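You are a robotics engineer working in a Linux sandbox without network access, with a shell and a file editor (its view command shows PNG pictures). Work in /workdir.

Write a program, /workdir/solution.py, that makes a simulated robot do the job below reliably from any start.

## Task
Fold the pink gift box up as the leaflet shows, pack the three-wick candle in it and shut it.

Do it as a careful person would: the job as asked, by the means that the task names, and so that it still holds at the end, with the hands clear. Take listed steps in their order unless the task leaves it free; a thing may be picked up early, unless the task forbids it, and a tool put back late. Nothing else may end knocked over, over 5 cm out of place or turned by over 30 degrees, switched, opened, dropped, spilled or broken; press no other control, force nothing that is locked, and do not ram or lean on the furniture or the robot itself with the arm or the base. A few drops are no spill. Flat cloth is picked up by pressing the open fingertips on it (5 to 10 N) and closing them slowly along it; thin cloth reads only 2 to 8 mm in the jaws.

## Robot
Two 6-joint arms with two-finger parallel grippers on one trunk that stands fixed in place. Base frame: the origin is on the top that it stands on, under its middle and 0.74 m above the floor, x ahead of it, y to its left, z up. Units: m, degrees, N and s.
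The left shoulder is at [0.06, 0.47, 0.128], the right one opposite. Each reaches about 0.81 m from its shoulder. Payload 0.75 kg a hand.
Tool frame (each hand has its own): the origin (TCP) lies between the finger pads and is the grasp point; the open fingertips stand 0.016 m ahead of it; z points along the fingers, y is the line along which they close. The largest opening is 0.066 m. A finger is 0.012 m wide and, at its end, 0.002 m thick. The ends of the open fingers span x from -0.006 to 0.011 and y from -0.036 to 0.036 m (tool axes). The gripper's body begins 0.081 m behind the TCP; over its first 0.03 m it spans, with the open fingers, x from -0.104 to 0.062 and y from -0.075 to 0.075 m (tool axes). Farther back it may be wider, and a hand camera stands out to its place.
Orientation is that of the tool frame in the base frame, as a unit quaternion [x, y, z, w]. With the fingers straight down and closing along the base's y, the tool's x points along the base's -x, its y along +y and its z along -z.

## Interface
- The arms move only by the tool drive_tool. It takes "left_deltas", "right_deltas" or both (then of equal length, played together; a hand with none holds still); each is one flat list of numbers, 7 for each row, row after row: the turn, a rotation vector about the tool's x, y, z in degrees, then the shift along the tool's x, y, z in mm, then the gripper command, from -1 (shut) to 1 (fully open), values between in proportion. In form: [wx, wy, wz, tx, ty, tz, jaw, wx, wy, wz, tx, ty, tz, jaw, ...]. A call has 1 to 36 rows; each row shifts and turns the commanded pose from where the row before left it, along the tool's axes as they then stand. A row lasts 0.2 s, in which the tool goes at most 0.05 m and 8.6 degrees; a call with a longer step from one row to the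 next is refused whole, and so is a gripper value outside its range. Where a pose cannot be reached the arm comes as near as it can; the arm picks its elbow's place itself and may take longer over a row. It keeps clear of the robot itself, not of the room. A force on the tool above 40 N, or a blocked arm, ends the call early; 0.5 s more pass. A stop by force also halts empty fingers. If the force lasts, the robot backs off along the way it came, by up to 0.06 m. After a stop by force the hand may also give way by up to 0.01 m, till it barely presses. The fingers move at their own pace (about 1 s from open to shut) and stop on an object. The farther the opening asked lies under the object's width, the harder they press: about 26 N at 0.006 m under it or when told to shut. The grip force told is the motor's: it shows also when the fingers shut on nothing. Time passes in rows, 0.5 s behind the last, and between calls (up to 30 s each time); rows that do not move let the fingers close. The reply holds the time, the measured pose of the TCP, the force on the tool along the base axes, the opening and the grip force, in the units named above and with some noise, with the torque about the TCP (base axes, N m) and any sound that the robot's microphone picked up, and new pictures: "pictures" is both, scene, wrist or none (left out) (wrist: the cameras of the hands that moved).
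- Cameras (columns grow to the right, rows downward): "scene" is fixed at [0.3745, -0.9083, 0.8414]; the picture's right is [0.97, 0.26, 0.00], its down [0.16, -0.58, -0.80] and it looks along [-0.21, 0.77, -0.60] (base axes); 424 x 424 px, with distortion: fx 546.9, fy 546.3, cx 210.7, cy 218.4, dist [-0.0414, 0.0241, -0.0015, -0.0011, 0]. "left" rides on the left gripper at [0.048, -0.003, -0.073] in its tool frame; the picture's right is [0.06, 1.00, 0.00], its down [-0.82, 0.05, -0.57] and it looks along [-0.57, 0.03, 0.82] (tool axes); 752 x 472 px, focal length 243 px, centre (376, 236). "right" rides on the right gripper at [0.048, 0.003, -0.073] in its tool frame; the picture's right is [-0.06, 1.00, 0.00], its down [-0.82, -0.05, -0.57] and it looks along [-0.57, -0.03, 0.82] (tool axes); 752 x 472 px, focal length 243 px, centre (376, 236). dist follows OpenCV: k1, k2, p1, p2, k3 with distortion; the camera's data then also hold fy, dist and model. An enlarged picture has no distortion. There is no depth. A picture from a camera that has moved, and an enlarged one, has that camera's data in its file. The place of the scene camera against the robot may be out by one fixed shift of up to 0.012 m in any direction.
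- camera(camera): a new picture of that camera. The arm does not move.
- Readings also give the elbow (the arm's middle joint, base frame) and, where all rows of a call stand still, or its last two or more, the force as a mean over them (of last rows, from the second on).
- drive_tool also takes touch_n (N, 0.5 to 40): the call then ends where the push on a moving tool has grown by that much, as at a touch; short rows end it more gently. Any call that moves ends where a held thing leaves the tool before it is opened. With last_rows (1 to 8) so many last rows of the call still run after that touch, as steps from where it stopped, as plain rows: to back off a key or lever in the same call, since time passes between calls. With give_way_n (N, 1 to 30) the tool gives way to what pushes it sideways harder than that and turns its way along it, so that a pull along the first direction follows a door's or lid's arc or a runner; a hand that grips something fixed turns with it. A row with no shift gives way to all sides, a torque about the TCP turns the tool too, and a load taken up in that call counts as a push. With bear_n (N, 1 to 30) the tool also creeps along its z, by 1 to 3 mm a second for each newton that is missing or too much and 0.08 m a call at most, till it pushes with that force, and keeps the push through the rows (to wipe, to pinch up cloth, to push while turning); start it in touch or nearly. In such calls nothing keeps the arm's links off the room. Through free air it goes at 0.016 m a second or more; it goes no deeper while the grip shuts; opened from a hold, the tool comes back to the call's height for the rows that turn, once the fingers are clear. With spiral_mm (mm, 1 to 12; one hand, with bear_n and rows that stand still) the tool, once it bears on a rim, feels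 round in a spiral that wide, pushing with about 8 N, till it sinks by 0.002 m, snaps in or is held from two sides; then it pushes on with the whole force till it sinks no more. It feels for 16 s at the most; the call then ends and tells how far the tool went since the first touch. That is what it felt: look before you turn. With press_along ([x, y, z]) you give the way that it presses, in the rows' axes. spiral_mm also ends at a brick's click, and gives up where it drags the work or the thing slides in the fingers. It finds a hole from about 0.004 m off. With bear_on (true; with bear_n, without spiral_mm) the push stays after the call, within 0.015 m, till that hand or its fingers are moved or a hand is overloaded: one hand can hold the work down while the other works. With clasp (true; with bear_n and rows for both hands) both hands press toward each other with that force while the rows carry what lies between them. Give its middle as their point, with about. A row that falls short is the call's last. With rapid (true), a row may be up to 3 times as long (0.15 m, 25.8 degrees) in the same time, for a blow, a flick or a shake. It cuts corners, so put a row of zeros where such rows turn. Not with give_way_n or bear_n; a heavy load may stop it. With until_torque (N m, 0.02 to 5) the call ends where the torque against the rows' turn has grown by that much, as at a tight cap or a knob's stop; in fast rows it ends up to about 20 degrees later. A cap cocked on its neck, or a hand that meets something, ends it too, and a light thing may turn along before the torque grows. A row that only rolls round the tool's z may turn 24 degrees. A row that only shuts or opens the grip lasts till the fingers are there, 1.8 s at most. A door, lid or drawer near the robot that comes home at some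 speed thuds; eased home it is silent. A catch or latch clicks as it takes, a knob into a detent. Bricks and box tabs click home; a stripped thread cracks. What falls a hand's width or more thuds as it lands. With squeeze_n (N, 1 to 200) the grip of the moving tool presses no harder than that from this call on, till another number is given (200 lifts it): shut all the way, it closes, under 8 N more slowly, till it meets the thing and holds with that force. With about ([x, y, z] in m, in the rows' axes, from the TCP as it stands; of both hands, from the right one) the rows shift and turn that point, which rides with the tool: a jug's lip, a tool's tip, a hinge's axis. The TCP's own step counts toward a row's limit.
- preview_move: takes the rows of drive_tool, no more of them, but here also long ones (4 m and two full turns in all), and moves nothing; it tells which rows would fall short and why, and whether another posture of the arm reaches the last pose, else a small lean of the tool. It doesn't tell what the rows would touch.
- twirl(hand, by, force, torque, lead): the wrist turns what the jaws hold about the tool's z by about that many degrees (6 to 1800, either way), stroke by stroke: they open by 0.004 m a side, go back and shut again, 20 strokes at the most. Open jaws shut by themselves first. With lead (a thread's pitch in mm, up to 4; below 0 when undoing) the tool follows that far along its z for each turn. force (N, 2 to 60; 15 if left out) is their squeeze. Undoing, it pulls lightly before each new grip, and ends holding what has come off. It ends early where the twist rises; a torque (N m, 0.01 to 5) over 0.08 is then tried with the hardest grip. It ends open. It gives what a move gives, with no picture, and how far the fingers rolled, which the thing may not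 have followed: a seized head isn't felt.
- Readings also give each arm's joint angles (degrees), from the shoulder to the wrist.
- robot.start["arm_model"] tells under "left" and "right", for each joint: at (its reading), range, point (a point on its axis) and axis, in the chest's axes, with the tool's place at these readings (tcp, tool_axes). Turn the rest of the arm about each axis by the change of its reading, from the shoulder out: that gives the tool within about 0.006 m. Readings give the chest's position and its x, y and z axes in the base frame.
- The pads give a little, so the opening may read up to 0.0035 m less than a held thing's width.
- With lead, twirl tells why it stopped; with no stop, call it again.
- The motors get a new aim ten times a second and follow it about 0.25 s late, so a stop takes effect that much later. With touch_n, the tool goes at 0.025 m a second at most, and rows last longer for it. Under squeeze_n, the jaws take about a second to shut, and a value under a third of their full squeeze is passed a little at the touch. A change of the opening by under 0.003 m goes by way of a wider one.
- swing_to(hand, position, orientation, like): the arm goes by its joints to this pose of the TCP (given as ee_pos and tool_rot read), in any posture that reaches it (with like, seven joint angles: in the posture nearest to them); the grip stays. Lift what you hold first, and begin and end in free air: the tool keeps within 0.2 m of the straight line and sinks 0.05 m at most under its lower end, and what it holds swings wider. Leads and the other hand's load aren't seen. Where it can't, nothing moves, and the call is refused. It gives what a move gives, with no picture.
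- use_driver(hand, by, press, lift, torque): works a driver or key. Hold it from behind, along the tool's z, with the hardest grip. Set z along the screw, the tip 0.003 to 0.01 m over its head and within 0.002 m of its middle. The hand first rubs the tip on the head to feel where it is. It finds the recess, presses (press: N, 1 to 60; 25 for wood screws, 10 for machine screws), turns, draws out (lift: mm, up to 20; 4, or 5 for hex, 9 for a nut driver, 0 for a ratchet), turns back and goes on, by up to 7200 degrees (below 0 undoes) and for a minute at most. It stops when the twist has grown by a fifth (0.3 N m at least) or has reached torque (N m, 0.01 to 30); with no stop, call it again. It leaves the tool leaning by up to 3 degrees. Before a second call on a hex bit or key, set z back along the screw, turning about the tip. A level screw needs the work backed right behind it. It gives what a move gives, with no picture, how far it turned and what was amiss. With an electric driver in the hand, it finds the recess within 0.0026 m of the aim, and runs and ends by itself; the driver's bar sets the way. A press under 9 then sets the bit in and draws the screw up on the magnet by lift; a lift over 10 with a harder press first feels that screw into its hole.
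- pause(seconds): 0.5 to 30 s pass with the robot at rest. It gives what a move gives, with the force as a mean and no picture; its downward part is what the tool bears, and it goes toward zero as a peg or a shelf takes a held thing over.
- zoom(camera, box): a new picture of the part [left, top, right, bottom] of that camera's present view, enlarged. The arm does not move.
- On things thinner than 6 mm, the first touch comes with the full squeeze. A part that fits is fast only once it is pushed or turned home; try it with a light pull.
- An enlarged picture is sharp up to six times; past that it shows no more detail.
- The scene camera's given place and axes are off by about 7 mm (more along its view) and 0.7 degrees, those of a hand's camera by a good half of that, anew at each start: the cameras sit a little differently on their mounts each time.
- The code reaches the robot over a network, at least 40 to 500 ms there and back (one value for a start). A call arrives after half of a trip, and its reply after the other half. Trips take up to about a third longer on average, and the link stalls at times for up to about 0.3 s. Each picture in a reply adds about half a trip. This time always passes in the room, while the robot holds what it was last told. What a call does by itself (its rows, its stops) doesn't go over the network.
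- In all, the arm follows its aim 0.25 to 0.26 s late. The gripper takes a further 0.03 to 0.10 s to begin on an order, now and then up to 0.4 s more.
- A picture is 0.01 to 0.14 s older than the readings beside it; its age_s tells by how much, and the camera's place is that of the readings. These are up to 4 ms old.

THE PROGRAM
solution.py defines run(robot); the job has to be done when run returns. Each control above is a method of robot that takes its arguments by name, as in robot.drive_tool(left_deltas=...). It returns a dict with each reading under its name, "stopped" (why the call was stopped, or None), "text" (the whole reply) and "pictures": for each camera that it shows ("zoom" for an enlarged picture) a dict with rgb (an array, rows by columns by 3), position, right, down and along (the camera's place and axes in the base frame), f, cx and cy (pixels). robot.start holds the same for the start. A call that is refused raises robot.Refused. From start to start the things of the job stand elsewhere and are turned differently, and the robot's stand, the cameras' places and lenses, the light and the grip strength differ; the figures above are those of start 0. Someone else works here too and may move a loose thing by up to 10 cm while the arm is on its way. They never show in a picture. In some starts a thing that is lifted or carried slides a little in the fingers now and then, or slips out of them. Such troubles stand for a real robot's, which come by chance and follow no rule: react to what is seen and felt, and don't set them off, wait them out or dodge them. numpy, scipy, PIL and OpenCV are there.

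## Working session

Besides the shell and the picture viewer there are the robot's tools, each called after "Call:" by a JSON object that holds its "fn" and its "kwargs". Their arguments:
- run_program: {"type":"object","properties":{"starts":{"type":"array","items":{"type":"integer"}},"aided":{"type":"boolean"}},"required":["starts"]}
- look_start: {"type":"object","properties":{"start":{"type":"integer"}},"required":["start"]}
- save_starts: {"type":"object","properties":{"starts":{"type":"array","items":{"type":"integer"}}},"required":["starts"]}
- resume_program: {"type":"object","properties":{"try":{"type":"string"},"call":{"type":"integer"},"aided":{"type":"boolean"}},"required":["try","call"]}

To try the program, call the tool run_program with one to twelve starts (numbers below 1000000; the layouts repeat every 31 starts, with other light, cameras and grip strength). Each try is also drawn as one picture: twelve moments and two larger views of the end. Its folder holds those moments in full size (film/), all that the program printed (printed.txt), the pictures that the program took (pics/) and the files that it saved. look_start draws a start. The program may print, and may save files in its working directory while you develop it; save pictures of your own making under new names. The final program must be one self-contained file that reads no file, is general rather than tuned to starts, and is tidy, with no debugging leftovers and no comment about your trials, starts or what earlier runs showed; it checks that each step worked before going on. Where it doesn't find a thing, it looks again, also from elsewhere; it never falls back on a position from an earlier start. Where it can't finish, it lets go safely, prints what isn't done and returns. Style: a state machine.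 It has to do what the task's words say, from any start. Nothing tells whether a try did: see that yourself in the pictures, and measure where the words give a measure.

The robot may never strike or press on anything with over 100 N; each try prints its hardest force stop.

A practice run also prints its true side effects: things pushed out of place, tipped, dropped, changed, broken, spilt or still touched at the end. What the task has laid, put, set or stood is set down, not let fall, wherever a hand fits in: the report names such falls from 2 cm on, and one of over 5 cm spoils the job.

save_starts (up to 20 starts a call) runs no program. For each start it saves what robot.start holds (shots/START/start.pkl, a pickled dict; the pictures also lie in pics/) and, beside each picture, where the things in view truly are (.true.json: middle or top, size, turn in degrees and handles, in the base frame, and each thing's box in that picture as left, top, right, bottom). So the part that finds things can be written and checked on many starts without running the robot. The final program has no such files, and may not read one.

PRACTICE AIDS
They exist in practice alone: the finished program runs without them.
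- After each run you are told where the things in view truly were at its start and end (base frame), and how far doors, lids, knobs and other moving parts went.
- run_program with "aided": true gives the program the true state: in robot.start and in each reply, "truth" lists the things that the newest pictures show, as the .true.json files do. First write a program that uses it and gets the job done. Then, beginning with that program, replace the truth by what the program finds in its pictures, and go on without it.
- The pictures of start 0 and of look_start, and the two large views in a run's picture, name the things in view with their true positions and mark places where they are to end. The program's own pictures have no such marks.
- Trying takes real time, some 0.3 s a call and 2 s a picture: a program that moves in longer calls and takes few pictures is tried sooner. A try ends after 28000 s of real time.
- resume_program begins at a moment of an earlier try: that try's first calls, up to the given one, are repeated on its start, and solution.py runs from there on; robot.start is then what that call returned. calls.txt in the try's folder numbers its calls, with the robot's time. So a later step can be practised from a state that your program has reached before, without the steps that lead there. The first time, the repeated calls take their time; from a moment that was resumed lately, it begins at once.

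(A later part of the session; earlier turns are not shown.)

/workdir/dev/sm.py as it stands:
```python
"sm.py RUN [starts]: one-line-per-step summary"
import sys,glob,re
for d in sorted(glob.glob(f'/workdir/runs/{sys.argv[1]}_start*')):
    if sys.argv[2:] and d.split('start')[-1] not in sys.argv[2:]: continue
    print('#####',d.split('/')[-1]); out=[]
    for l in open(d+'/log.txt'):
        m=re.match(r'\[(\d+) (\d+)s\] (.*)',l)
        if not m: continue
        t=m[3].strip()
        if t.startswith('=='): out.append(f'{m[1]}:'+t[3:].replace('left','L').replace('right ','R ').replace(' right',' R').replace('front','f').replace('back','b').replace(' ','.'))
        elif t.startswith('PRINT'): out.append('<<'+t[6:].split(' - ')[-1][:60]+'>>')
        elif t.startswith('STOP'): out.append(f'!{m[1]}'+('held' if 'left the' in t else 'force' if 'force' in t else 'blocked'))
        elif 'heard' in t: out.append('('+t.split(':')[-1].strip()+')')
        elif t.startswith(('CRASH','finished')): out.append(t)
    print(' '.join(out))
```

Call:
{"fn": "run_program", "kwargs": {"starts": [12,14,15,16,18,20], "aided": true}}

```text
start 12: the program ran to its end; ended at 989 s after 414 calls; force stops 0; side effects: none; picture: runs/080_start12/film.png
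truly, at the start (base frame, m): pink gift box middle [0.232, -0.035, 0.002], turned 74.0 degrees; three-wick candle middle [0.087, 0.235, 0.017], turned 162.0 degrees; pink gift box front wall middle [0.309, -0.058, 0.002], turned to 0.0 degrees (shut 90.0, open 0.0); pink gift box left front ear middle [0.278, -0.161, 0.002], turned to -0.0 degrees (shut 90.0, open 0.0); pink gift box right front ear middle [0.338, 0.047, 0.002], turned to -0.0 degrees (shut 90.0, open 0.0); pink gift box left outer wall middle [0.2, -0.146, 0.002], turned to -0.0 degrees (shut 90.0, open 0.0); pink gift box left wall top middle [0.192, -0.175, 0.002], turned to 0.0 degrees (shut 90.0, open 0.0); pink gift box right inner wall middle [0.28, 0.132, 0.002], turned to 0.0 degrees (shut 90.0, open 0.0); pink gift box right outer wall middle [0.264, 0.075, 0.002], turned to -0.0 degrees (shut 90.0, open 0.0); pink gift box left inner wall middle [0.184, -0.203, 0.002], turned to 0.0 degrees (shut 90.0, open 0.0); pink gift box right wall top middle [0.272, 0.104, 0.002], turned to 0.0 degrees (shut 90.0, open 0.0); pink gift box back wall middle [0.155, -0.013, 0.002], turned to -0.0 degrees (shut 90.0, open 0.0); pink gift box left back ear middle [0.126, -0.118, 0.002], turned to 0.0 degrees (shut 90.0, open 0.0); pink gift box right back ear middle [0.186, 0.091, 0.002], turned to 0.0 degrees (shut 90.0, open 0.0); pink gift box lid middle [0.079, 0.009, 0.002], turned to -0.0 degrees (shut 90.0, open 0.0); pink gift box left lid wing middle [0.051, -0.084, 0.002], turned to 0.0 degrees (shut 90.0, open 0.0)
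truly, at the end (base frame, m): pink gift box middle [0.223, -0.007, 0.001], turned 91.0 degrees; pink gift box left wall top middle [0.224, -0.093, 0.055], turned to 89.1 degrees (shut 90.0, open 0.0); pink gift box right wall top middle [0.222, 0.078, 0.055], turned to 89.1 degrees (shut 90.0, open 0.0); pink gift box left front ear middle [0.256, -0.092, 0.027], turned to 89.4 degrees (shut 90.0, open 0.0); pink gift box left outer wall middle [0.224, -0.096, 0.028], turned to 89.5 degrees (shut 90.0, open 0.0); pink gift box left lid wing middle [0.224, -0.085, 0.033], turned to 88.8 degrees (shut 90.0, open 0.0); pink gift box left inner wall middle [0.224, -0.089, 0.029], turned to 90.1 degrees (shut 90.0, open 0.0); pink gift box right front ear middle [0.253, 0.078, 0.027], turned to 89.4 degrees (shut 90.0, open 0.0); pink gift box right outer wall middle [0.222, 0.081, 0.028], turned to 89.5 degrees (shut 90.0, open 0.0); pink gift box right lid wing middle [0.222, 0.07, 0.033], turned to 88.8 degrees (shut 90.0, open 0.0); pink gift box right inner wall middle [0.222, 0.074, 0.029], turned to 90.1 degrees (shut 90.0, open 0.0); pink gift box lid middle [0.223, -0.007, 0.052], turned to 91.0 degrees (shut 90.0, open 0.0); pink gift box front wall middle [0.278, -0.007, 0.028], turned to 87.9 degrees (shut 90.0, open 0.0); pink gift box tuck flap middle [0.274, -0.007, 0.027], turned to 88.5 degrees (shut 90.0, open 0.0); pink gift box back wall middle [0.17, -0.008, 0.028], turned to 91.4 degrees (shut 90.0, open 0.0)
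truly, parts that move: pink gift box front wall turns from 90 (shut) to 0 (open) degrees: 0 at the start, 0 to 137.8 on the way, 87.9 at the end; pink gift box left front ear turns from 90 (shut) to 0 (open) degrees: -0 at the start, -26.3 to 165.5 on the way, 89.4 at the end; pink gift box right front ear turns from 90 (shut) to 0 (open) degrees: -0 at the start, -2.7 to 164.7 on the way, 89.4 at the end; pink gift box left outer wall turns from 90 (shut) to 0 (open) degrees: -0 at the start, -0.1 to 90.5 on the way, 89.5 at the end; pink gift box left wall top turns from 90 (shut) to 0 (open) degrees: 0 at the start, 0 to 99.4 on the way, 89.1 at the end; pink gift box right inner wall turns from 90 (shut) to 0 (open) degrees: 0 at the start, 0 to 109.2 on the way, 90.1 at the end; pink gift box right outer wall turns from 90 (shut) to 0 (open) degrees: -0 at the start, -0.1 to 90.5 on the way, 89.5 at the end; pink gift box left inner wall turns from 90 (shut) to 0 (open) degrees: 0 at the start, 0 to 106.3 on the way, 90.1 at the end

start 14: the program ran to its end; ended at 999 s after 424 calls; force stops 0; side effects: none; picture: runs/080_start14/film.png
truly, at the start (base frame, m): pink gift box middle [0.252, 0.057, 0.002], turned 97.0 degrees; three-wick candle middle [0.1, 0.235, 0.017], turned 116.0 degrees; pink gift box inside top [0.248, 0.056, 0.003], turned 97.0 degrees; pink gift box left outer wall middle [0.266, -0.057, 0.002], turned to -0.0 degrees (shut 90.0, open 0.0); pink gift box left front ear middle [0.344, -0.041, 0.002], turned to -0.0 degrees (shut 90.0, open 0.0); pink gift box front wall middle [0.331, 0.067, 0.002], turned to 0.0 degrees (shut 90.0, open 0.0); pink gift box left wall top middle [0.27, -0.087, 0.002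], turned to 0.0 degrees (shut 90.0, open 0.0); pink gift box left inner wall middle [0.273, -0.116, 0.002], turned to 0.0 degrees (shut 90.0, open 0.0); pink gift box left back ear middle [0.187, -0.061, 0.002], turned to 0.0 degrees (shut 90.0, open 0.0); pink gift box back wall middle [0.172, 0.047, 0.002], turned to -0.0 degrees (shut 90.0, open 0.0); pink gift box right front ear middle [0.317, 0.174, 0.002], turned to -0.0 degrees (shut 90.0, open 0.0); pink gift box right outer wall middle [0.237, 0.171, 0.002], turned to -0.0 degrees (shut 90.0, open 0.0); pink gift box left lid wing middle [0.104, -0.058, 0.002], turned to 0.0 degrees (shut 90.0, open 0.0); pink gift box lid middle [0.094, 0.037, 0.002], turned to -0.0 degrees (shut 90.0, open 0.0); pink gift box right back ear middle [0.16, 0.155, 0.002], turned to 0.0 degrees (shut 90.0, open 0.0); pink gift box right wall top middle [0.234, 0.201, 0.002], turned to 0.0 degrees (shut 90.0, open 0.0)
truly, at the end (base frame, m): pink gift box middle [0.227, -0.003, 0.001], turned 92.0 degrees; three-wick candle middle [0.228, -0.003, 0.02], turned 92.0 degrees; pink gift box left wall top middle [0.229, -0.088, 0.055], turned to 89.3 degrees (shut 90.0, open 0.0); pink gift box right wall top middle [0.224, 0.082, 0.055], turned to 89.1 degrees (shut 90.0, open 0.0); pink gift box left outer wall middle [0.229, -0.091, 0.028], turned to 89.5 degrees (shut 90.0, open 0.0); pink gift box left lid wing middle [0.23, -0.08, 0.036], turned to 88.7 degrees (shut 90.0, open 0.0); pink gift box left front ear middle [0.261, -0.087, 0.028], turned to 89.4 degrees (shut 90.0, open 0.0); pink gift box right outer wall middle [0.224, 0.086, 0.028], turned to 89.5 degrees (shut 90.0, open 0.0); pink gift box right front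 ear middle [0.256, 0.083, 0.028], turned to 89.4 degrees (shut 90.0, open 0.0); pink gift box right lid wing middle [0.226, 0.075, 0.036], turned to 88.7 degrees (shut 90.0, open 0.0); pink gift box right inner wall middle [0.224, 0.079, 0.029], turned to 90.1 degrees (shut 90.0, open 0.0); pink gift box lid middle [0.226, -0.003, 0.055], turned to 87.4 degrees (shut 90.0, open 0.0); pink gift box tuck flap middle [0.278, -0.001, 0.033], turned to 91.6 degrees (shut 90.0, open 0.0); pink gift box front wall middle [0.282, -0.001, 0.028], turned to 86.6 degrees (shut 90.0, open 0.0); pink gift box back wall middle [0.173, -0.004, 0.028], turned to 91.5 degrees (shut 90.0, open 0.0)
truly, parts that move: pink gift box left outer wall turns from 90 (shut) to 0 (open) degrees: -0 at the start, -0.1 to 90.5 on the way, 89.5 at the end; pink gift box left front ear turns from 90 (shut) to 0 (open) degrees: -0 at the start, -25.6 to 165.4 on the way, 89.4 at the end; pink gift box front wall turns from 90 (shut) to 0 (open) degrees: 0 at the start, 0 to 136.8 on the way, 86.6 at the end; pink gift box left wall top turns from 90 (shut) to 0 (open) degrees: 0 at the start, 0 to 98.5 on the way, 89.3 at the end; pink gift box left inner wall turns from 90 (shut) to 0 (open) degrees: 0 at the start, 0 to 109.1 on the way, 89.9 at the end; pink gift box left back ear turns from 90 (shut) to 0 (open) degrees: 0 at the start, -28.9 to 161.1 on the way, 89.5 at the end; pink gift box back wall turns from 90 (shut) to 0 (open) degrees: -0 at the start, -0 to 149.7 on the way, 91.5 at the end; pink gift box right front ear turns from 90 (shut) to 0 (open) degrees: -0 at the start, -1.8 to 164.9 on the way, 89.4 at the end

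start 15: the program ran to its end; ended at 902 s after 412 calls; force stops 0; side effects: none; picture: runs/080_start15/film.png
truly, at the start (base frame, m): pink gift box middle [0.185, -0.085, 0.002], turned 107.0 degrees; three-wick candle middle [0.236, 0.211, 0.017], turned -28.0 degrees; pink gift box inside top [0.181, -0.086, 0.003], turned 107.0 degrees; pink gift box left front ear middle [0.293, -0.165, 0.002], turned to -0.0 degrees (shut 90.0, open 0.0); pink gift box front wall middle [0.262, -0.061, 0.002], turned to 0.0 degrees (shut 90.0, open 0.0); pink gift box left outer wall middle [0.219, -0.195, 0.002], turned to -0.0 degrees (shut 90.0, open 0.0); pink gift box left wall top middle [0.228, -0.223, 0.002], turned to 0.0 degrees (shut 90.0, open 0.0); pink gift box right front ear middle [0.229, 0.042, 0.002], turned to -0.0 degrees (shut 90.0, open 0.0); pink gift box left inner wall middle [0.236, -0.251, 0.002], turned to 0.0 degrees (shut 90.0, open 0.0); pink gift box left back ear middle [0.141, -0.212, 0.002], turned to 0.0 degrees (shut 90.0, open 0.0); pink gift box right inner wall middle [0.134, 0.082, 0.002], turned to 0.0 degrees (shut 90.0, open 0.0); pink gift box right wall top middle [0.142, 0.054, 0.002], turned to 0.0 degrees (shut 90.0, open 0.0); pink gift box right outer wall middle [0.151, 0.025, 0.002], turned to -0.0 degrees (shut 90.0, open 0.0); pink gift box back wall middle [0.108, -0.108, 0.002], turned to -0.0 degrees (shut 90.0, open 0.0); pink gift box left lid wing middle [0.06, -0.224, 0.002], turned to 0.0 degrees (shut 90.0, open 0.0); pink gift box right back ear middle [0.077, -0.004, 0.002], turned to 0.0 degrees (shut 90.0, open 0.0)
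truly, at the end (base frame, m): pink gift box middle [0.21, -0.008, 0.001], turned 91.0 degrees; pink gift box left wall top middle [0.211, -0.094, 0.055], turned to 87.5 degrees (shut 90.0, open 0.0); pink gift box right wall top middle [0.209, 0.077, 0.055], turned to 89.2 degrees (shut 90.0, open 0.0); pink gift box left front ear middle [0.243, -0.093, 0.028], turned to 89.4 degrees (shut 90.0, open 0.0); pink gift box left outer wall middle [0.211, -0.097, 0.028], turned to 89.5 degrees (shut 90.0, open 0.0); pink gift box left lid wing middle [0.211, -0.086, 0.033], turned to 88.8 degrees (shut 90.0, open 0.0); pink gift box left inner wall middle [0.211, -0.09, 0.029], turned to 91.7 degrees (shut 90.0, open 0.0); pink gift box right front ear middle [0.242, 0.077, 0.028], turned to 89.4 degrees (shut 90.0, open 0.0); pink gift box right outer wall middle [0.209, 0.08, 0.028], turned to 89.5 degrees (shut 90.0, open 0.0); pink gift box right lid wing middle [0.209, 0.069, 0.033], turned to 88.8 degrees (shut 90.0, open 0.0); pink gift box right inner wall middle [0.209, 0.073, 0.029], turned to 90.0 degrees (shut 90.0, open 0.0); pink gift box lid middle [0.21, -0.008, 0.052], turned to 91.1 degrees (shut 90.0, open 0.0); pink gift box front wall middle [0.266, -0.008, 0.028], turned to 85.7 degrees (shut 90.0, open 0.0); pink gift box tuck flap middle [0.262, -0.008, 0.027], turned to 88.3 degrees (shut 90.0, open 0.0); pink gift box back wall middle [0.157, -0.009, 0.028], turned to 91.4 degrees (shut 90.0, open 0.0)
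truly, parts that move: pink gift box left front ear turns from 90 (shut) to 0 (open) degrees: -0 at the start, -25.8 to 167.2 on the way, 89.4 at the end; pink gift box front wall turns from 90 (shut) to 0 (open) degrees: 0 at the start, 0 to 137.6 on the way, 85.7 at the end; pink gift box left outer wall turns from 90 (shut) to 0 (open) degrees: -0 at the start, -0.1 to 90.5 on the way, 89.5 at the end; pink gift box left wall top turns from 90 (shut) to 0 (open) degrees: 0 at the start, 0 to 98.6 on the way, 87.5 at the end; pink gift box right front ear turns from 90 (shut) to 0 (open) degrees: -0 at the start, -1.9 to 168.2 on the way, 89.4 at the end; pink gift box left inner wall turns from 90 (shut) to 0 (open) degrees: 0 at the start, 0 to 109.2 on the way, 91.7 at the end; pink gift box left back ear turns from 90 (shut) to 0 (open) degrees: 0 at the start, -34.4 to 158.9 on the way, 89.5 at the end; pink gift box right inner wall turns from 90 (shut) to 0 (open) degrees: 0 at the start, -0.1 to 109.3 on the way, 90 at the end

start 16: the program ran to its end; ended at 917 s after 416 calls; force stops 0; side effects: none; picture: runs/080_start16/film.png
truly, at the start (base frame, m): pink gift box middle [0.121, -0.088, 0.002], turned 85.0 degrees; three-wick candle middle [0.193, 0.256, 0.017], turned 2.0 degrees; pink gift box front wall middle [0.201, -0.095, 0.002], turned to 0.0 degrees (shut 90.0, open 0.0); pink gift box right front ear middle [0.21, 0.013, 0.002], turned to -0.0 degrees (shut 90.0, open 0.0); pink gift box left front ear middle [0.19, -0.203, 0.002], turned to -0.0 degrees (shut 90.0, open 0.0); pink gift box right inner wall middle [0.137, 0.085, 0.002], turned to 0.0 degrees (shut 90.0, open 0.0); pink gift box right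 wall top middle [0.134, 0.056, 0.002], turned to 0.0 degrees (shut 90.0, open 0.0); pink gift box right outer wall middle [0.132, 0.027, 0.002], turned to -0.0 degrees (shut 90.0, open 0.0); pink gift box left outer wall middle [0.111, -0.203, 0.002], turned to -0.0 degrees (shut 90.0, open 0.0); pink gift box left wall top middle [0.108, -0.232, 0.002], turned to 0.0 degrees (shut 90.0, open 0.0); pink gift box left inner wall middle [0.105, -0.261, 0.002], turned to 0.0 degrees (shut 90.0, open 0.0); pink gift box back wall middle [0.041, -0.081, 0.002], turned to -0.0 degrees (shut 90.0, open 0.0); pink gift box left back ear middle [0.032, -0.189, 0.002], turned to 0.0 degrees (shut 90.0, open 0.0); pink gift box right lid wing middle [-0.03, 0.022, 0.002], turned to 0.0 degrees (shut 90.0, open 0.0); pink gift box lid middle [-0.038, -0.073, 0.002], turned to -0.0 degrees (shut 90.0, open 0.0)
truly, at the end (base frame, m): pink gift box middle [0.226, -0.012, 0.001], turned 94.0 degrees; pink gift box left wall top middle [0.233, -0.097, 0.055], turned to 89.1 degrees (shut 90.0, open 0.0); pink gift box left outer wall middle [0.233, -0.1, 0.028], turned to 89.5 degrees (shut 90.0, open 0.0); pink gift box right wall top middle [0.22, 0.073, 0.055], turned to 89.3 degrees (shut 90.0, open 0.0); pink gift box left lid wing middle [0.232, -0.089, 0.033], turned to 88.8 degrees (shut 90.0, open 0.0); pink gift box left front ear middle [0.264, -0.095, 0.028], turned to 89.4 degrees (shut 90.0, open 0.0); pink gift box left inner wall middle [0.232, -0.093, 0.029], turned to 90.1 degrees (shut 90.0, open 0.0); pink gift box right front ear middle [0.251, 0.075, 0.028], turned to 89.4 degrees (shut 90.0, open 0.0); pink gift box right outer wall middle [0.219, 0.076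, 0.028], turned to 89.5 degrees (shut 90.0, open 0.0); pink gift box right lid wing middle [0.22, 0.065, 0.033], turned to 88.8 degrees (shut 90.0, open 0.0); pink gift box right inner wall middle [0.22, 0.069, 0.029], turned to 89.9 degrees (shut 90.0, open 0.0); pink gift box lid middle [0.226, -0.012, 0.052], turned to 91.0 degrees (shut 90.0, open 0.0); pink gift box tuck flap middle [0.278, -0.008, 0.027], turned to 88.4 degrees (shut 90.0, open 0.0); pink gift box front wall middle [0.281, -0.008, 0.028], turned to 87.3 degrees (shut 90.0, open 0.0); pink gift box back wall middle [0.173, -0.016, 0.028], turned to 91.4 degrees (shut 90.0, open 0.0)
truly, parts that move: pink gift box front wall turns from 90 (shut) to 0 (open) degrees: 0 at the start, 0 to 137.6 on the way, 87.3 at the end; pink gift box right front ear turns from 90 (shut) to 0 (open) degrees: -0 at the start, -2.7 to 164.2 on the way, 89.4 at the end; pink gift box left front ear turns from 90 (shut) to 0 (open) degrees: -0 at the start, -26 to 163.4 on the way, 89.4 at the end; pink gift box right inner wall turns from 90 (shut) to 0 (open) degrees: 0 at the start, -0.1 to 110.1 on the way, 89.9 at the end; pink gift box right wall top turns from 90 (shut) to 0 (open) degrees: 0 at the start, 0 to 98.6 on the way, 89.3 at the end; pink gift box right outer wall turns from 90 (shut) to 0 (open) degrees: -0 at the start, -0.1 to 90.5 on the way, 89.5 at the end; pink gift box left outer wall turns from 90 (shut) to 0 (open) degrees: -0 at the start, -0.1 to 90.5 on the way, 89.5 at the end; pink gift box left wall top turns from 90 (shut) to 0 (open) degrees: 0 at the start, 0 to 98.8 on the way, 89.1 at the end

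start 18: the program ran to its end; ended at 872 s after 410 calls; force stops 1, the hardest at 40 N; side effects: none; picture: runs/080_start18/film.png
truly, at the start (base frame, m): pink gift box middle [0.168, 0.048, 0.002], turned 125.0 degrees; three-wick candle middle [0.071, 0.275, 0.019], turned 89.0 degrees; pink gift box inside top [0.165, 0.046, 0.003], turned 125.0 degrees; pink gift box left inner wall middle [0.269, -0.094, 0.002], turned to -0.0 degrees (shut 90.0, open 0.0)
truly, at the end (base frame, m): pink gift box middle [0.234, -0.009, 0.001], turned 98.0 degrees; pink gift box left wall top middle [0.247, -0.094, 0.054], turned to 90.2 degrees (shut 90.0, open 0.0); pink gift box right wall top middle [0.222, 0.075, 0.055], turned to 89.1 degrees (shut 90.0, open 0.0); pink gift box left outer wall middle [0.247, -0.097, 0.028], turned to 89.4 degrees (shut 90.0, open 0.0); pink gift box left lid wing middle [0.246, -0.086, 0.033], turned to 88.8 degrees (shut 90.0, open 0.0); pink gift box left inner wall middle [0.246, -0.09, 0.028], turned to 89.0 degrees (shut 90.0, open 0.0); pink gift box left front ear middle [0.28, -0.089, 0.029], turned to 89.4 degrees (shut 90.0, open 0.0); pink gift box right front ear middle [0.255, 0.08, 0.029], turned to 89.4 degrees (shut 90.0, open 0.0); pink gift box right outer wall middle [0.222, 0.078, 0.028], turned to 89.5 degrees (shut 90.0, open 0.0); pink gift box right lid wing middle [0.223, 0.067, 0.033], turned to 88.8 degrees (shut 90.0, open 0.0); pink gift box right inner wall middle [0.223, 0.071, 0.029], turned to 90.1 degrees (shut 90.0, open 0.0); pink gift box lid middle [0.234, -0.01, 0.052], turned to 91.1 degrees (shut 90.0, open 0.0); pink gift box back wall middle [0.182, -0.017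, 0.028], turned to 91.5 degrees (shut 90.0, open 0.0); pink gift box tuck flap middle [0.285, -0.002, 0.027], turned to 88.2 degrees (shut 90.0, open 0.0); pink gift box front wall middle [0.291, -0.001, 0.027], turned to 83.8 degrees (shut 90.0, open 0.0)
truly, parts that move: pink gift box left inner wall turns from 90 (shut) to 0 (open) degrees: -0 at the start, -0 to 99.7 on the way, 89 at the end; pink gift box left wall top turns from 90 (shut) to 0 (open) degrees: -0 at the start, -0 to 99.2 on the way, 90.2 at the end; pink gift box left back ear turns from 90 (shut) to 0 (open) degrees: -0 at the start, -42.6 to 155.3 on the way, 89.5 at the end; pink gift box left outer wall turns from 90 (shut) to 0 (open) degrees: -0 at the start, -0.1 to 90.5 on the way, 89.4 at the end; pink gift box left lid wing turns from 90 (shut) to 0 (open) degrees: -0 at the start, -0 to 164.4 on the way, 88.8 at the end; pink gift box left front ear turns from 90 (shut) to 0 (open) degrees: 0 at the start, -26.6 to 168.1 on the way, 89.4 at the end; pink gift box back wall turns from 90 (shut) to 0 (open) degrees: -0 at the start, -0.1 to 154.1 on the way, 91.5 at the end; pink gift box lid turns from 90 (shut) to 0 (open) degrees: -0 at the start, -3.3 to 91.1 on the way, 91.1 at the end

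start 20: the program ran to its end; ended at 870 s after 413 calls; force stops 0; side effects: none; picture: runs/080_start20/film.png
truly, at the start (base frame, m): pink gift box middle [0.222, -0.019, 0.002], turned 93.0 degrees; three-wick candle middle [0.216, 0.333, 0.017], turned 2.0 degrees; pink gift box inside top [0.218, -0.019, 0.003], turned 93.0 degrees; pink gift box front wall middle [0.303, -0.015, 0.002], turned to 0.0 degrees (shut 90.0, open 0.0); pink gift box right front ear middle [0.296, 0.093, 0.002], turned to -0.0 degrees (shut 90.0, open 0.0); pink gift box left front ear middle [0.307, -0.124, 0.002], turned to -0.0 degrees (shut 90.0, open 0.0); pink gift box right outer wall middle [0.217, 0.096, 0.002], turned to -0.0 degrees (shut 90.0, open 0.0); pink gift box left outer wall middle [0.228, -0.134, 0.002], turned to -0.0 degrees (shut 90.0, open 0.0); pink gift box back wall middle [0.142, -0.023, 0.002], turned to -0.0 degrees (shut 90.0, open 0.0); pink gift box right wall top middle [0.215, 0.126, 0.002], turned to 0.0 degrees (shut 90.0, open 0.0); pink gift box left wall top middle [0.229, -0.164, 0.002], turned to 0.0 degrees (shut 90.0, open 0.0); pink gift box right inner wall middle [0.214, 0.155, 0.002], turned to 0.0 degrees (shut 90.0, open 0.0); pink gift box right back ear middle [0.138, 0.086, 0.002], turned to 0.0 degrees (shut 90.0, open 0.0); pink gift box left back ear middle [0.149, -0.131, 0.002], turned to 0.0 degrees (shut 90.0, open 0.0); pink gift box left inner wall middle [0.231, -0.193, 0.002], turned to 0.0 degrees (shut 90.0, open 0.0); pink gift box lid middle [0.063, -0.027, 0.002], turned to -0.0 degrees (shut 90.0, open 0.0)
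truly, at the end (base frame, m): pink gift box middle [0.22, -0.01, 0.001], turned 91.0 degrees; pink gift box left wall top middle [0.222, -0.096, 0.055], turned to 89.5 degrees (shut 90.0, open 0.0); pink gift box right wall top middle [0.219, 0.075, 0.054], turned to 90.0 degrees (shut 90.0, open 0.0); pink gift box left front ear middle [0.254, -0.095, 0.028], turned to 89.4 degrees (shut 90.0, open 0.0); pink gift box left outer wall middle [0.222, -0.099, 0.028], turned to 89.5 degrees (shut 90.0, open 0.0); pink gift box left lid wing middle [0.221, -0.088, 0.033], turned to 88.8 degrees (shut 90.0, open 0.0); pink gift box left inner wall middle [0.222, -0.092, 0.029], turned to 89.8 degrees (shut 90.0, open 0.0); pink gift box right outer wall middle [0.219, 0.078, 0.028], turned to 89.5 degrees (shut 90.0, open 0.0); pink gift box right lid wing middle [0.219, 0.067, 0.033], turned to 88.8 degrees (shut 90.0, open 0.0); pink gift box right inner wall middle [0.219, 0.071, 0.028], turned to 89.3 degrees (shut 90.0, open 0.0); pink gift box lid middle [0.22, -0.01, 0.052], turned to 91.1 degrees (shut 90.0, open 0.0); pink gift box front wall middle [0.276, -0.01, 0.028], turned to 86.2 degrees (shut 90.0, open 0.0); pink gift box back wall middle [0.167, -0.011, 0.028], turned to 91.4 degrees (shut 90.0, open 0.0)
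truly, parts that move: pink gift box front wall turns from 90 (shut) to 0 (open) degrees: 0 at the start, -0.1 to 137.4 on the way, 86.2 at the end; pink gift box right front ear turns from 90 (shut) to 0 (open) degrees: -0 at the start, -1.8 to 166.7 on the way, 89.4 at the end; pink gift box left front ear turns from 90 (shut) to 0 (open) degrees: -0 at the start, -26.3 to 165.5 on the way, 89.4 at the end; pink gift box right outer wall turns from 90 (shut) to 0 (open) degrees: -0 at the start, -0.3 to 90.5 on the way, 89.5 at the end; pink gift box left outer wall turns from 90 (shut) to 0 (open) degrees: -0 at the start, -0.1 to 90.5 on the way, 89.5 at the end; pink gift box back wall turns from 90 (shut) to 0 (open) degrees: -0 at the start, -0 to 154.3 on the way, 91.4 at the end; pink gift box right wall top turns from 90 (shut) to 0 (open) degrees: 0 at the start, 0 to 99.3 on the way, 90 at the end; pink gift box left wall top turns from 90 (shut) to 0 (open) degrees: 0 at the start, 0 to 99.2 on the way, 89.5 at the end
```

```bash
cd /workdir && cp -r src src_080; python3 dev/sm.py 080 | sed 's/[0-9]*:\(find_blank\|find_candle\|survey_again\|fold_ear[.A-Za-z]*\|slide_to_b_station\|bend_flap[.A-Za-z]*\|fold_wing[.A-Z]*\) //g; s/finished.*//' ; grep -h "confirm" runs/080_*/log.txt | awk '{print $4, $6}' | sort -n | sed -n '1,3p'; grep -h "confirm" runs/080_*/log.txt | awk '{print $6}' | sort -n | tail -3; grep -h "agree" runs/080_*/log.txt | sed 's/.*cpu//' | sort -k3 -n | head -4; grep -h "| off ." runs/080_*/log.txt | sed 's/.*| off//' | tr '\n' ';' | cut -c1-1500
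```

```text
##### 080_start12
22:park_candle 42:drag_blank 68:flip_ear.f 82:raise_wall.f 112:flip_ear.b 126:raise_wall.b 207:right_b_wall.R 215:raise_side.R 226:right_b_wall.R 234:roll_side.R (click, click) 247:seat_side.R 257:raise_side.L 278:roll_side.L (click, click) 291:seat_side.L 301:pack_candle 385:shut_lid.R !392held !397held 414:end <<The candle is packed and the box is shut.>> 
##### 080_start14
22:park_candle 42:drag_blank 68:flip_ear.f 83:raise_wall.f 113:flip_ear.b 128:raise_wall.b 209:right_b_wall.R 217:raise_side.R 228:right_b_wall.R 236:roll_side.R (click, click) 249:seat_side.R 259:raise_side.L 280:roll_side.L (click, click) 293:seat_side.L 303:pack_candle 387:shut_lid.R !394held !395held 415:press_lid.R 424:end <<The candle is packed and the box is shut.>> 
##### 080_start15
22:drag_blank 35:park_candle 68:flip_ear.f 82:raise_wall.f 112:flip_ear.b 126:raise_wall.b 207:right_b_wall.R 215:raise_side.R 226:right_b_wall.R 234:roll_side.R (click, click) 247:seat_side.R 257:raise_side.L 278:roll_side.L (click, click) 291:seat_side.L 301:pack_candle 385:shut_lid.R !398held !400held 412:end <<The candle is packed and the box is shut.>> 
##### 080_start16
22:drag_blank 35:park_candle 68:flip_ear.f 82:raise_wall.f 112:flip_ear.b 126:raise_wall.b 207:right_b_wall.R 215:raise_side.R 226:right_b_wall.R 234:roll_side.R (click, click) 247:seat_side.R 257:raise_side.L 278:roll_side.L !283held !286held 295:seat_side.L (click, click) 305:pack_candle 389:shut_lid.R !396held 416:end <<The candle is packed and the box is shut.>> 
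##### 080_start18
21:park_candle 41:drag_blank !48force 67:flip_ear.f 82:raise_wall.f 112:flip_ear.b 126:raise_wall.b 207:right_b_wall.R 215:raise_side.R 226:right_b_wall.R 234:roll_side.R !241held (click, click) 249:seat_side.R 259:raise_side.L 280:roll_side.L (click, click) 293:seat_side.L 303:pack_candle 387:shut_lid.R 410:end <<The candle is packed and the box is shut.>> 
##### 080_start20
22:drag_blank 35:park_candle 68:flip_ear.f 83:raise_wall.f 113:flip_ear.b 127:raise_wall.b 208:right_b_wall.R 216:raise_side.R 227:right_b_wall.R 235:roll_side.R (click, click) 248:seat_side.R 258:raise_side.L 279:roll_side.L (click, click) 292:seat_side.L 302:pack_candle 386:shut_lid.R !393held 413:end <<The candle is packed and the box is shut.>> 
0.39 1.9
0.45 2.3
0.46 1.9
4.6
4.8
6.9
 6.1 agree 0.49 
 8.6 agree 0.49 
 1.7 agree 0.51 
 5.8 agree 0.51 
 Lfear=7; Lfear=6; Lfear=6; Lfear=6; Lfear=6; Lfear=6 Rtop=-3; Lfear=4; Rfear=-3 Lfear=4; Lfear=4; Lfear=3; Lfear=-4; Lfear=-8 Lbear=-9; tuc=-3; lid=-4; Rfear=-5; Lfear=-5; tuc=5; Lfear=-4; tuc=-3; fro=4; fro=4; fro=4; lid=-3; Rfear=-4; Lfear=-5; Lwin=-5 lid=-4; fro=12; fro=12; fro=3; fro=3; Rinn=3 Rfear=-3; Lfear=-7; tuc=-3; fro=6; fro=6; fro=6; fro=7; fro=7; fro=7; fro=8; fro=8; lid=-4; Rbear=3; Rtop=-3; Rinn=3; Rfear=-5 Rout=-4; Lfear=-4 Lout=-3; lid=-5;
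```

View /workdir/runs/080_start18/film.png

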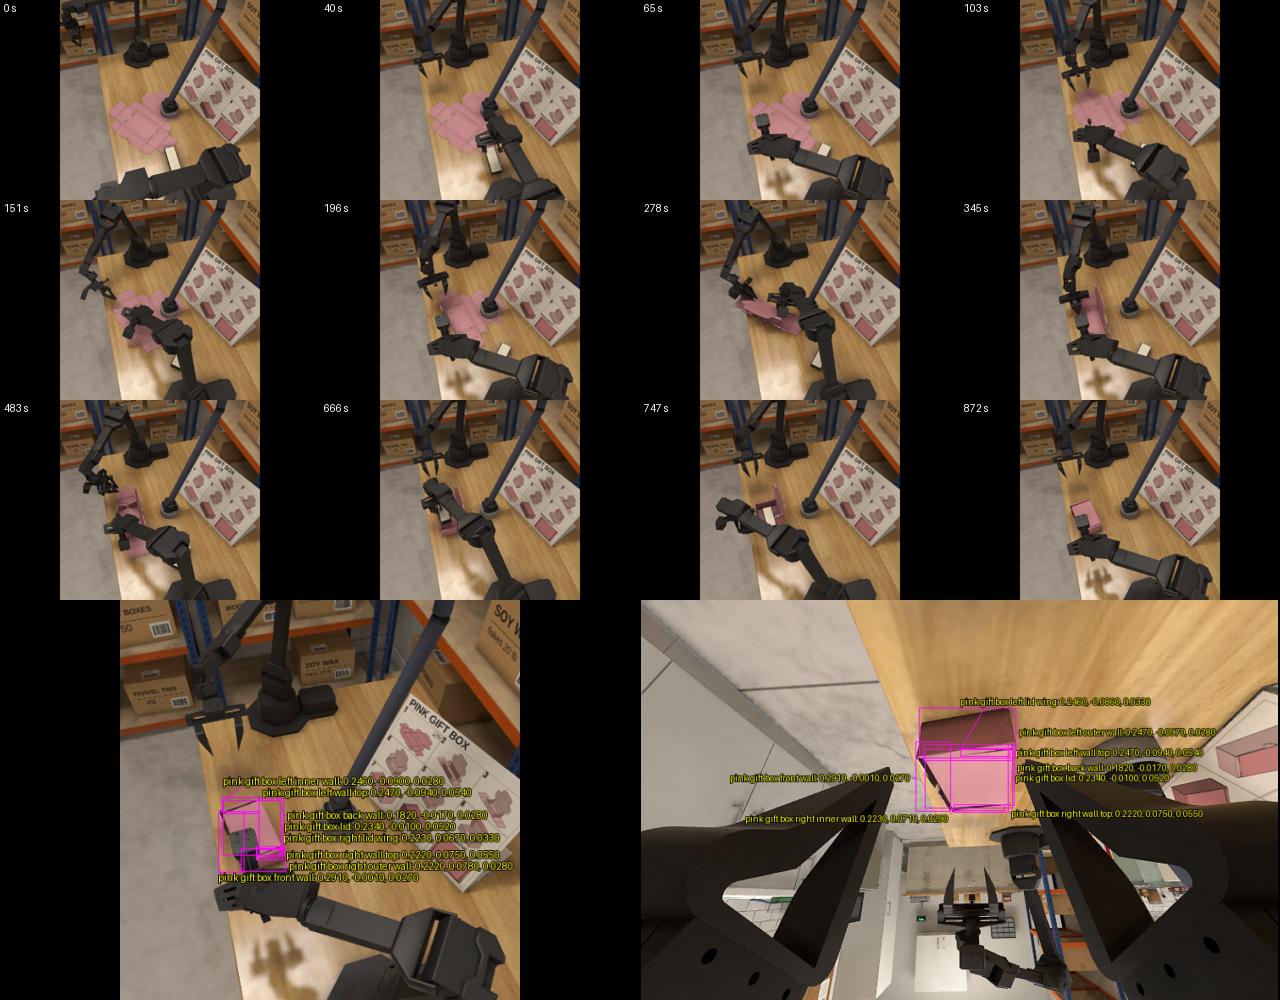

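```bash
cd /workdir && grep -A40 "== shut_lid" runs/080_start18/log.txt | cut -c1-170 | grep -v "saw" | tail -22; echo; grep -A14 "== drag_blank" runs/080_start18/log.txt | cut -c1-220 | head -12; echo; tail -32 runs/080_start14/log.txt | cut -c1-170
```

```text
[388 829s]      . let_go:1210   | l g30 e[0,-2,-6] F[-1,-1,-7]
[391 834s]      . fold_tuck:1689   | r g66 e[0,1,-4] F[1,-1,-1]
[391 834s]   confirm 0.54 apart 1.7
[392 836s]      . fold_tuck:1690   | r g27 e[-3,-1,-1] F[-1,1,6]
[393 840s]      . fold_tuck:1692 bac=91 lid=15 tuc=93  | r g44 e[3,0,-1] F[0,1,7]
[394 841s]      . fold_tuck:1696 lid=25 tuc=104  | r g40 e[3,1,0] F[1,0,9]
[395 842s]      . fold_tuck:1697 tuc=107  | l g66 e[0,1,-6] F[2,-2,-6]
[396 842s]   track 2 prior [217.3, -6.0, -0.2] got [217.0, -6.5, -0.0] true [218.0, -4.0, 1.0] cpu 3.4 agree 0.54 
[398 850s]      . shut_lid:1714   | l g0 e[1,0,-1] F[-6,10,1]
[399 851s]      . shut_lid:1715   | l g0 e[-1,3,-3] F[3,-1,12]
[400 856s]      . shut_lid:1717 lid=74 tuc=121 Lwin=88  | r g36 e[-3,0,2] F[-6,-13,8]
[401 858s]      . shut_lid:1723 tuc=97 fro=84 box[233.0, -9.0, 8.0] | r g60 e[-3,0,-5] F[6,12,1]
[402 860s]      . press_home:1730 lid=91 tuc=88  | r g59 e[2,0,6] F[3,11,27]
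[403 862s]      . press_home:1731   | r g60 e[1,2,-2] F[-2,-2,-6]
[404 864s]      . press_home:1731   | r g60 e[1,1,-4] F[8,10,0]
[405 866s]      . shut_lid:1725   | l g0 e[1,1,-3] F[-1,0,-9]
[406 867s]      . shut_lid:1725   | l g0 e[1,-3,2] F[7,-10,0]
[409 872s]      . shut_lid:1726   | l g66 e[-1,1,-6] F[2,0,-7] | r g66 e[1,0,-2] F[8,7,2]
[410 872s]   track 3 prior [217.0, -6.5, -0.0] got [232.6, -9.4, 7.5] true [234.0, -9.0, 8.0] cpu 8.4 agree 0.53 
[410 872s] == end
[410 872s] PRINT The candle is packed and the box is shut.
[410 872s] finished Rinn=89 Rtop=90 Rbear=90 Rout=89 Rwin=89 Rfear=89 bac=92 lid=91 tuc=88 fro=84 Lwin=89 Lbear=90 Lout=90 Lfear=89 Ltop=89 Linn=90

[41 66s] == drag_blank
[44 72s]      . drag_blank:1060   | r g66 e[-1,2,-4] F[-1,-2,-2]
[44 72s]   confirm 0.70 apart 0.2
[45 74s]      . drag_blank:1061   | l g0 e[2,2,1] F[0,-2,6] | r g0 e[-2,0,0] F[2,2,4]
[46 75s]      . drag_blank:1063   | l g0 e[4,2,1] F[-1,7,20] | r g0 e[-1,3,0] F[1,0,12]
[47 77s]      . drag_blank:1064  box[171.0, -3.0, 13.0] | l g0 e[-5,11,1] F[-17,20,25] | r g0 e[6,1,0] F[10,6,16]
[48 79s]    STOP go_both stopped in row 3 (left hand): the force on the tool passed its limit at 40 N (the readings are from after the stop); the
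[48 79s]      . drag_blank:1065  box[171.0, -7.0, 11.0] | l g1 e[-5,16,2] F[6,-7,3] | r g0 e[7,4,0] F[-2,-4,4]
[49 80s]      . drag_blank:1067   | l g0 e[1,1,0] F[7,-10,-3] | r g0 e[3,-3,3] F[0,1,-8]
[50 81s]      . drag_blank:1068   | l g0 e[2,3,0] F[0,1,-7] | r g0 e[1,1,2] F[1,2,-7]
[53 87s]      . drag_blank:1069   | l g66 e[1,1,-4] F[5,-5,-3] | r g66 e[0,1,-3] F[3,5,-4]
[54 87s]   track 3 prior [172.0, -10.0, 8.0] got [169.9, -6.1, 10.5] true [171.0, -6.0, 11.0] cpu 0.6 agree 0.74 

[397 933s]      . fold_tuck:1697 tuc=101  | l g66 e[0,1,-1] F[0,0,-8]
[398 933s]   track 2 prior [215.6, -5.8, 0.2] got [215.6, -4.5, 0.5] true [216.0, -3.0, 1.0] cpu 3.9 agree 0.56 
        saw bac=91 lid=21 tuc=100 | off 
[399 938s]      . fold_tuck:1696 tuc=105  | r g37 e[1,-1,7] F[2,3,8]
[400 940s]      . fold_tuck:1697 tuc=119  | l g66 e[1,0,1] F[2,-2,-4]
[401 940s]   track 2 prior [215.6, -4.5, 0.5] got [214.6, -4.7, 0.2] true [216.0, -3.0, 1.0] cpu 4.0 agree 0.57 
        saw bac=89 tuc=116 | off tuc=5
[403 949s]      . shut_lid:1714 tuc=121 box[226.0, -3.0, 1.0] | l g0 e[2,-1,1] F[-2,5,2]
[404 951s]      . shut_lid:1715 tuc=125  | l g0 e[-2,4,-3] F[1,2,12]
[405 957s]      . shut_lid:1717 lid=59 tuc=140  | r g36 e[-9,-5,11] F[-7,-11,4]
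[406 959s]      . shut_lid:1723 lid=66 tuc=100  | r g61 e[-4,-3,4] F[5,13,3]
[407 962s]      . press_home:1730 lid=91 tuc=88  | r g61 e[0,4,0] F[-3,-2,10]
[408 964s]      . press_home:1731 lid=84 tuc=94  | r g60 e[1,-1,4] F[-1,1,-8]
[409 966s]      . press_home:1731   | r g60 e[-1,-1,6] F[8,10,2]
[410 968s]      . shut_lid:1725   | l g0 e[0,2,-3] F[-1,0,-8]
[411 970s]      . shut_lid:1725   | l g0 e[-2,1,0] F[6,-8,0]
[414 975s]      . shut_lid:1726   | l g66 e[-1,2,-6] F[0,0,-7] | r g66 e[1,0,-2] F[8,6,0]
[415 975s]   track 3 prior [214.6, -4.7, 0.2] got [225.6, -3.6, 1.2] true [227.0, -3.0, 2.0] cpu 6.8 agree 0.57 
        saw fro=90 bac=93 lid=82 tuc=86 | off 
[415 975s] == press_lid right
[417 985s]      . press_lid:1738   | r g66 e[-1,2,-3] F[-5,-9,-6]
[417 985s]   confirm 0.39 apart 1.9
[418 987s]      . press_lid:1739   | r g60 e[0,0,-1] F[1,1,5]
[419 991s]      . press_home:1730 lid=91 tuc=88  | r g62 e[0,4,-1] F[1,3,24]
[420 993s]      . press_home:1731 lid=87 tuc=92  | r g60 e[-1,2,-7] F[-1,1,-7]
[421 995s]      . press_home:1731   | r g60 e[0,-1,-4] F[9,11,2]
[423 998s]      . press_lid:1741   | l g66 e[0,1,-2] F[2,-1,-2] | r g66 e[1,-1,-2] F[4,5,-3]
[424 998s]   track 3 prior [225.6, -3.6, 1.2] got [225.2, -5.0, 1.1] true [227.0, -3.0, 2.0] cpu 6.5 agree 0.58 
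        saw fro=86 lid=85 | off 
[424 998s] == end
[424 998s] PRINT The candle is packed and the box is shut.
[424 998s] finished Rout=90 Rfear=89 fro=87 Rtop=89 Rinn=90 Rbear=90 bac=92 Lfear=89 Lout=90 Rwin=89 lid=87 Lbear=90 Ltop=89 Linn=90 tuc=92 Lwin=89
```

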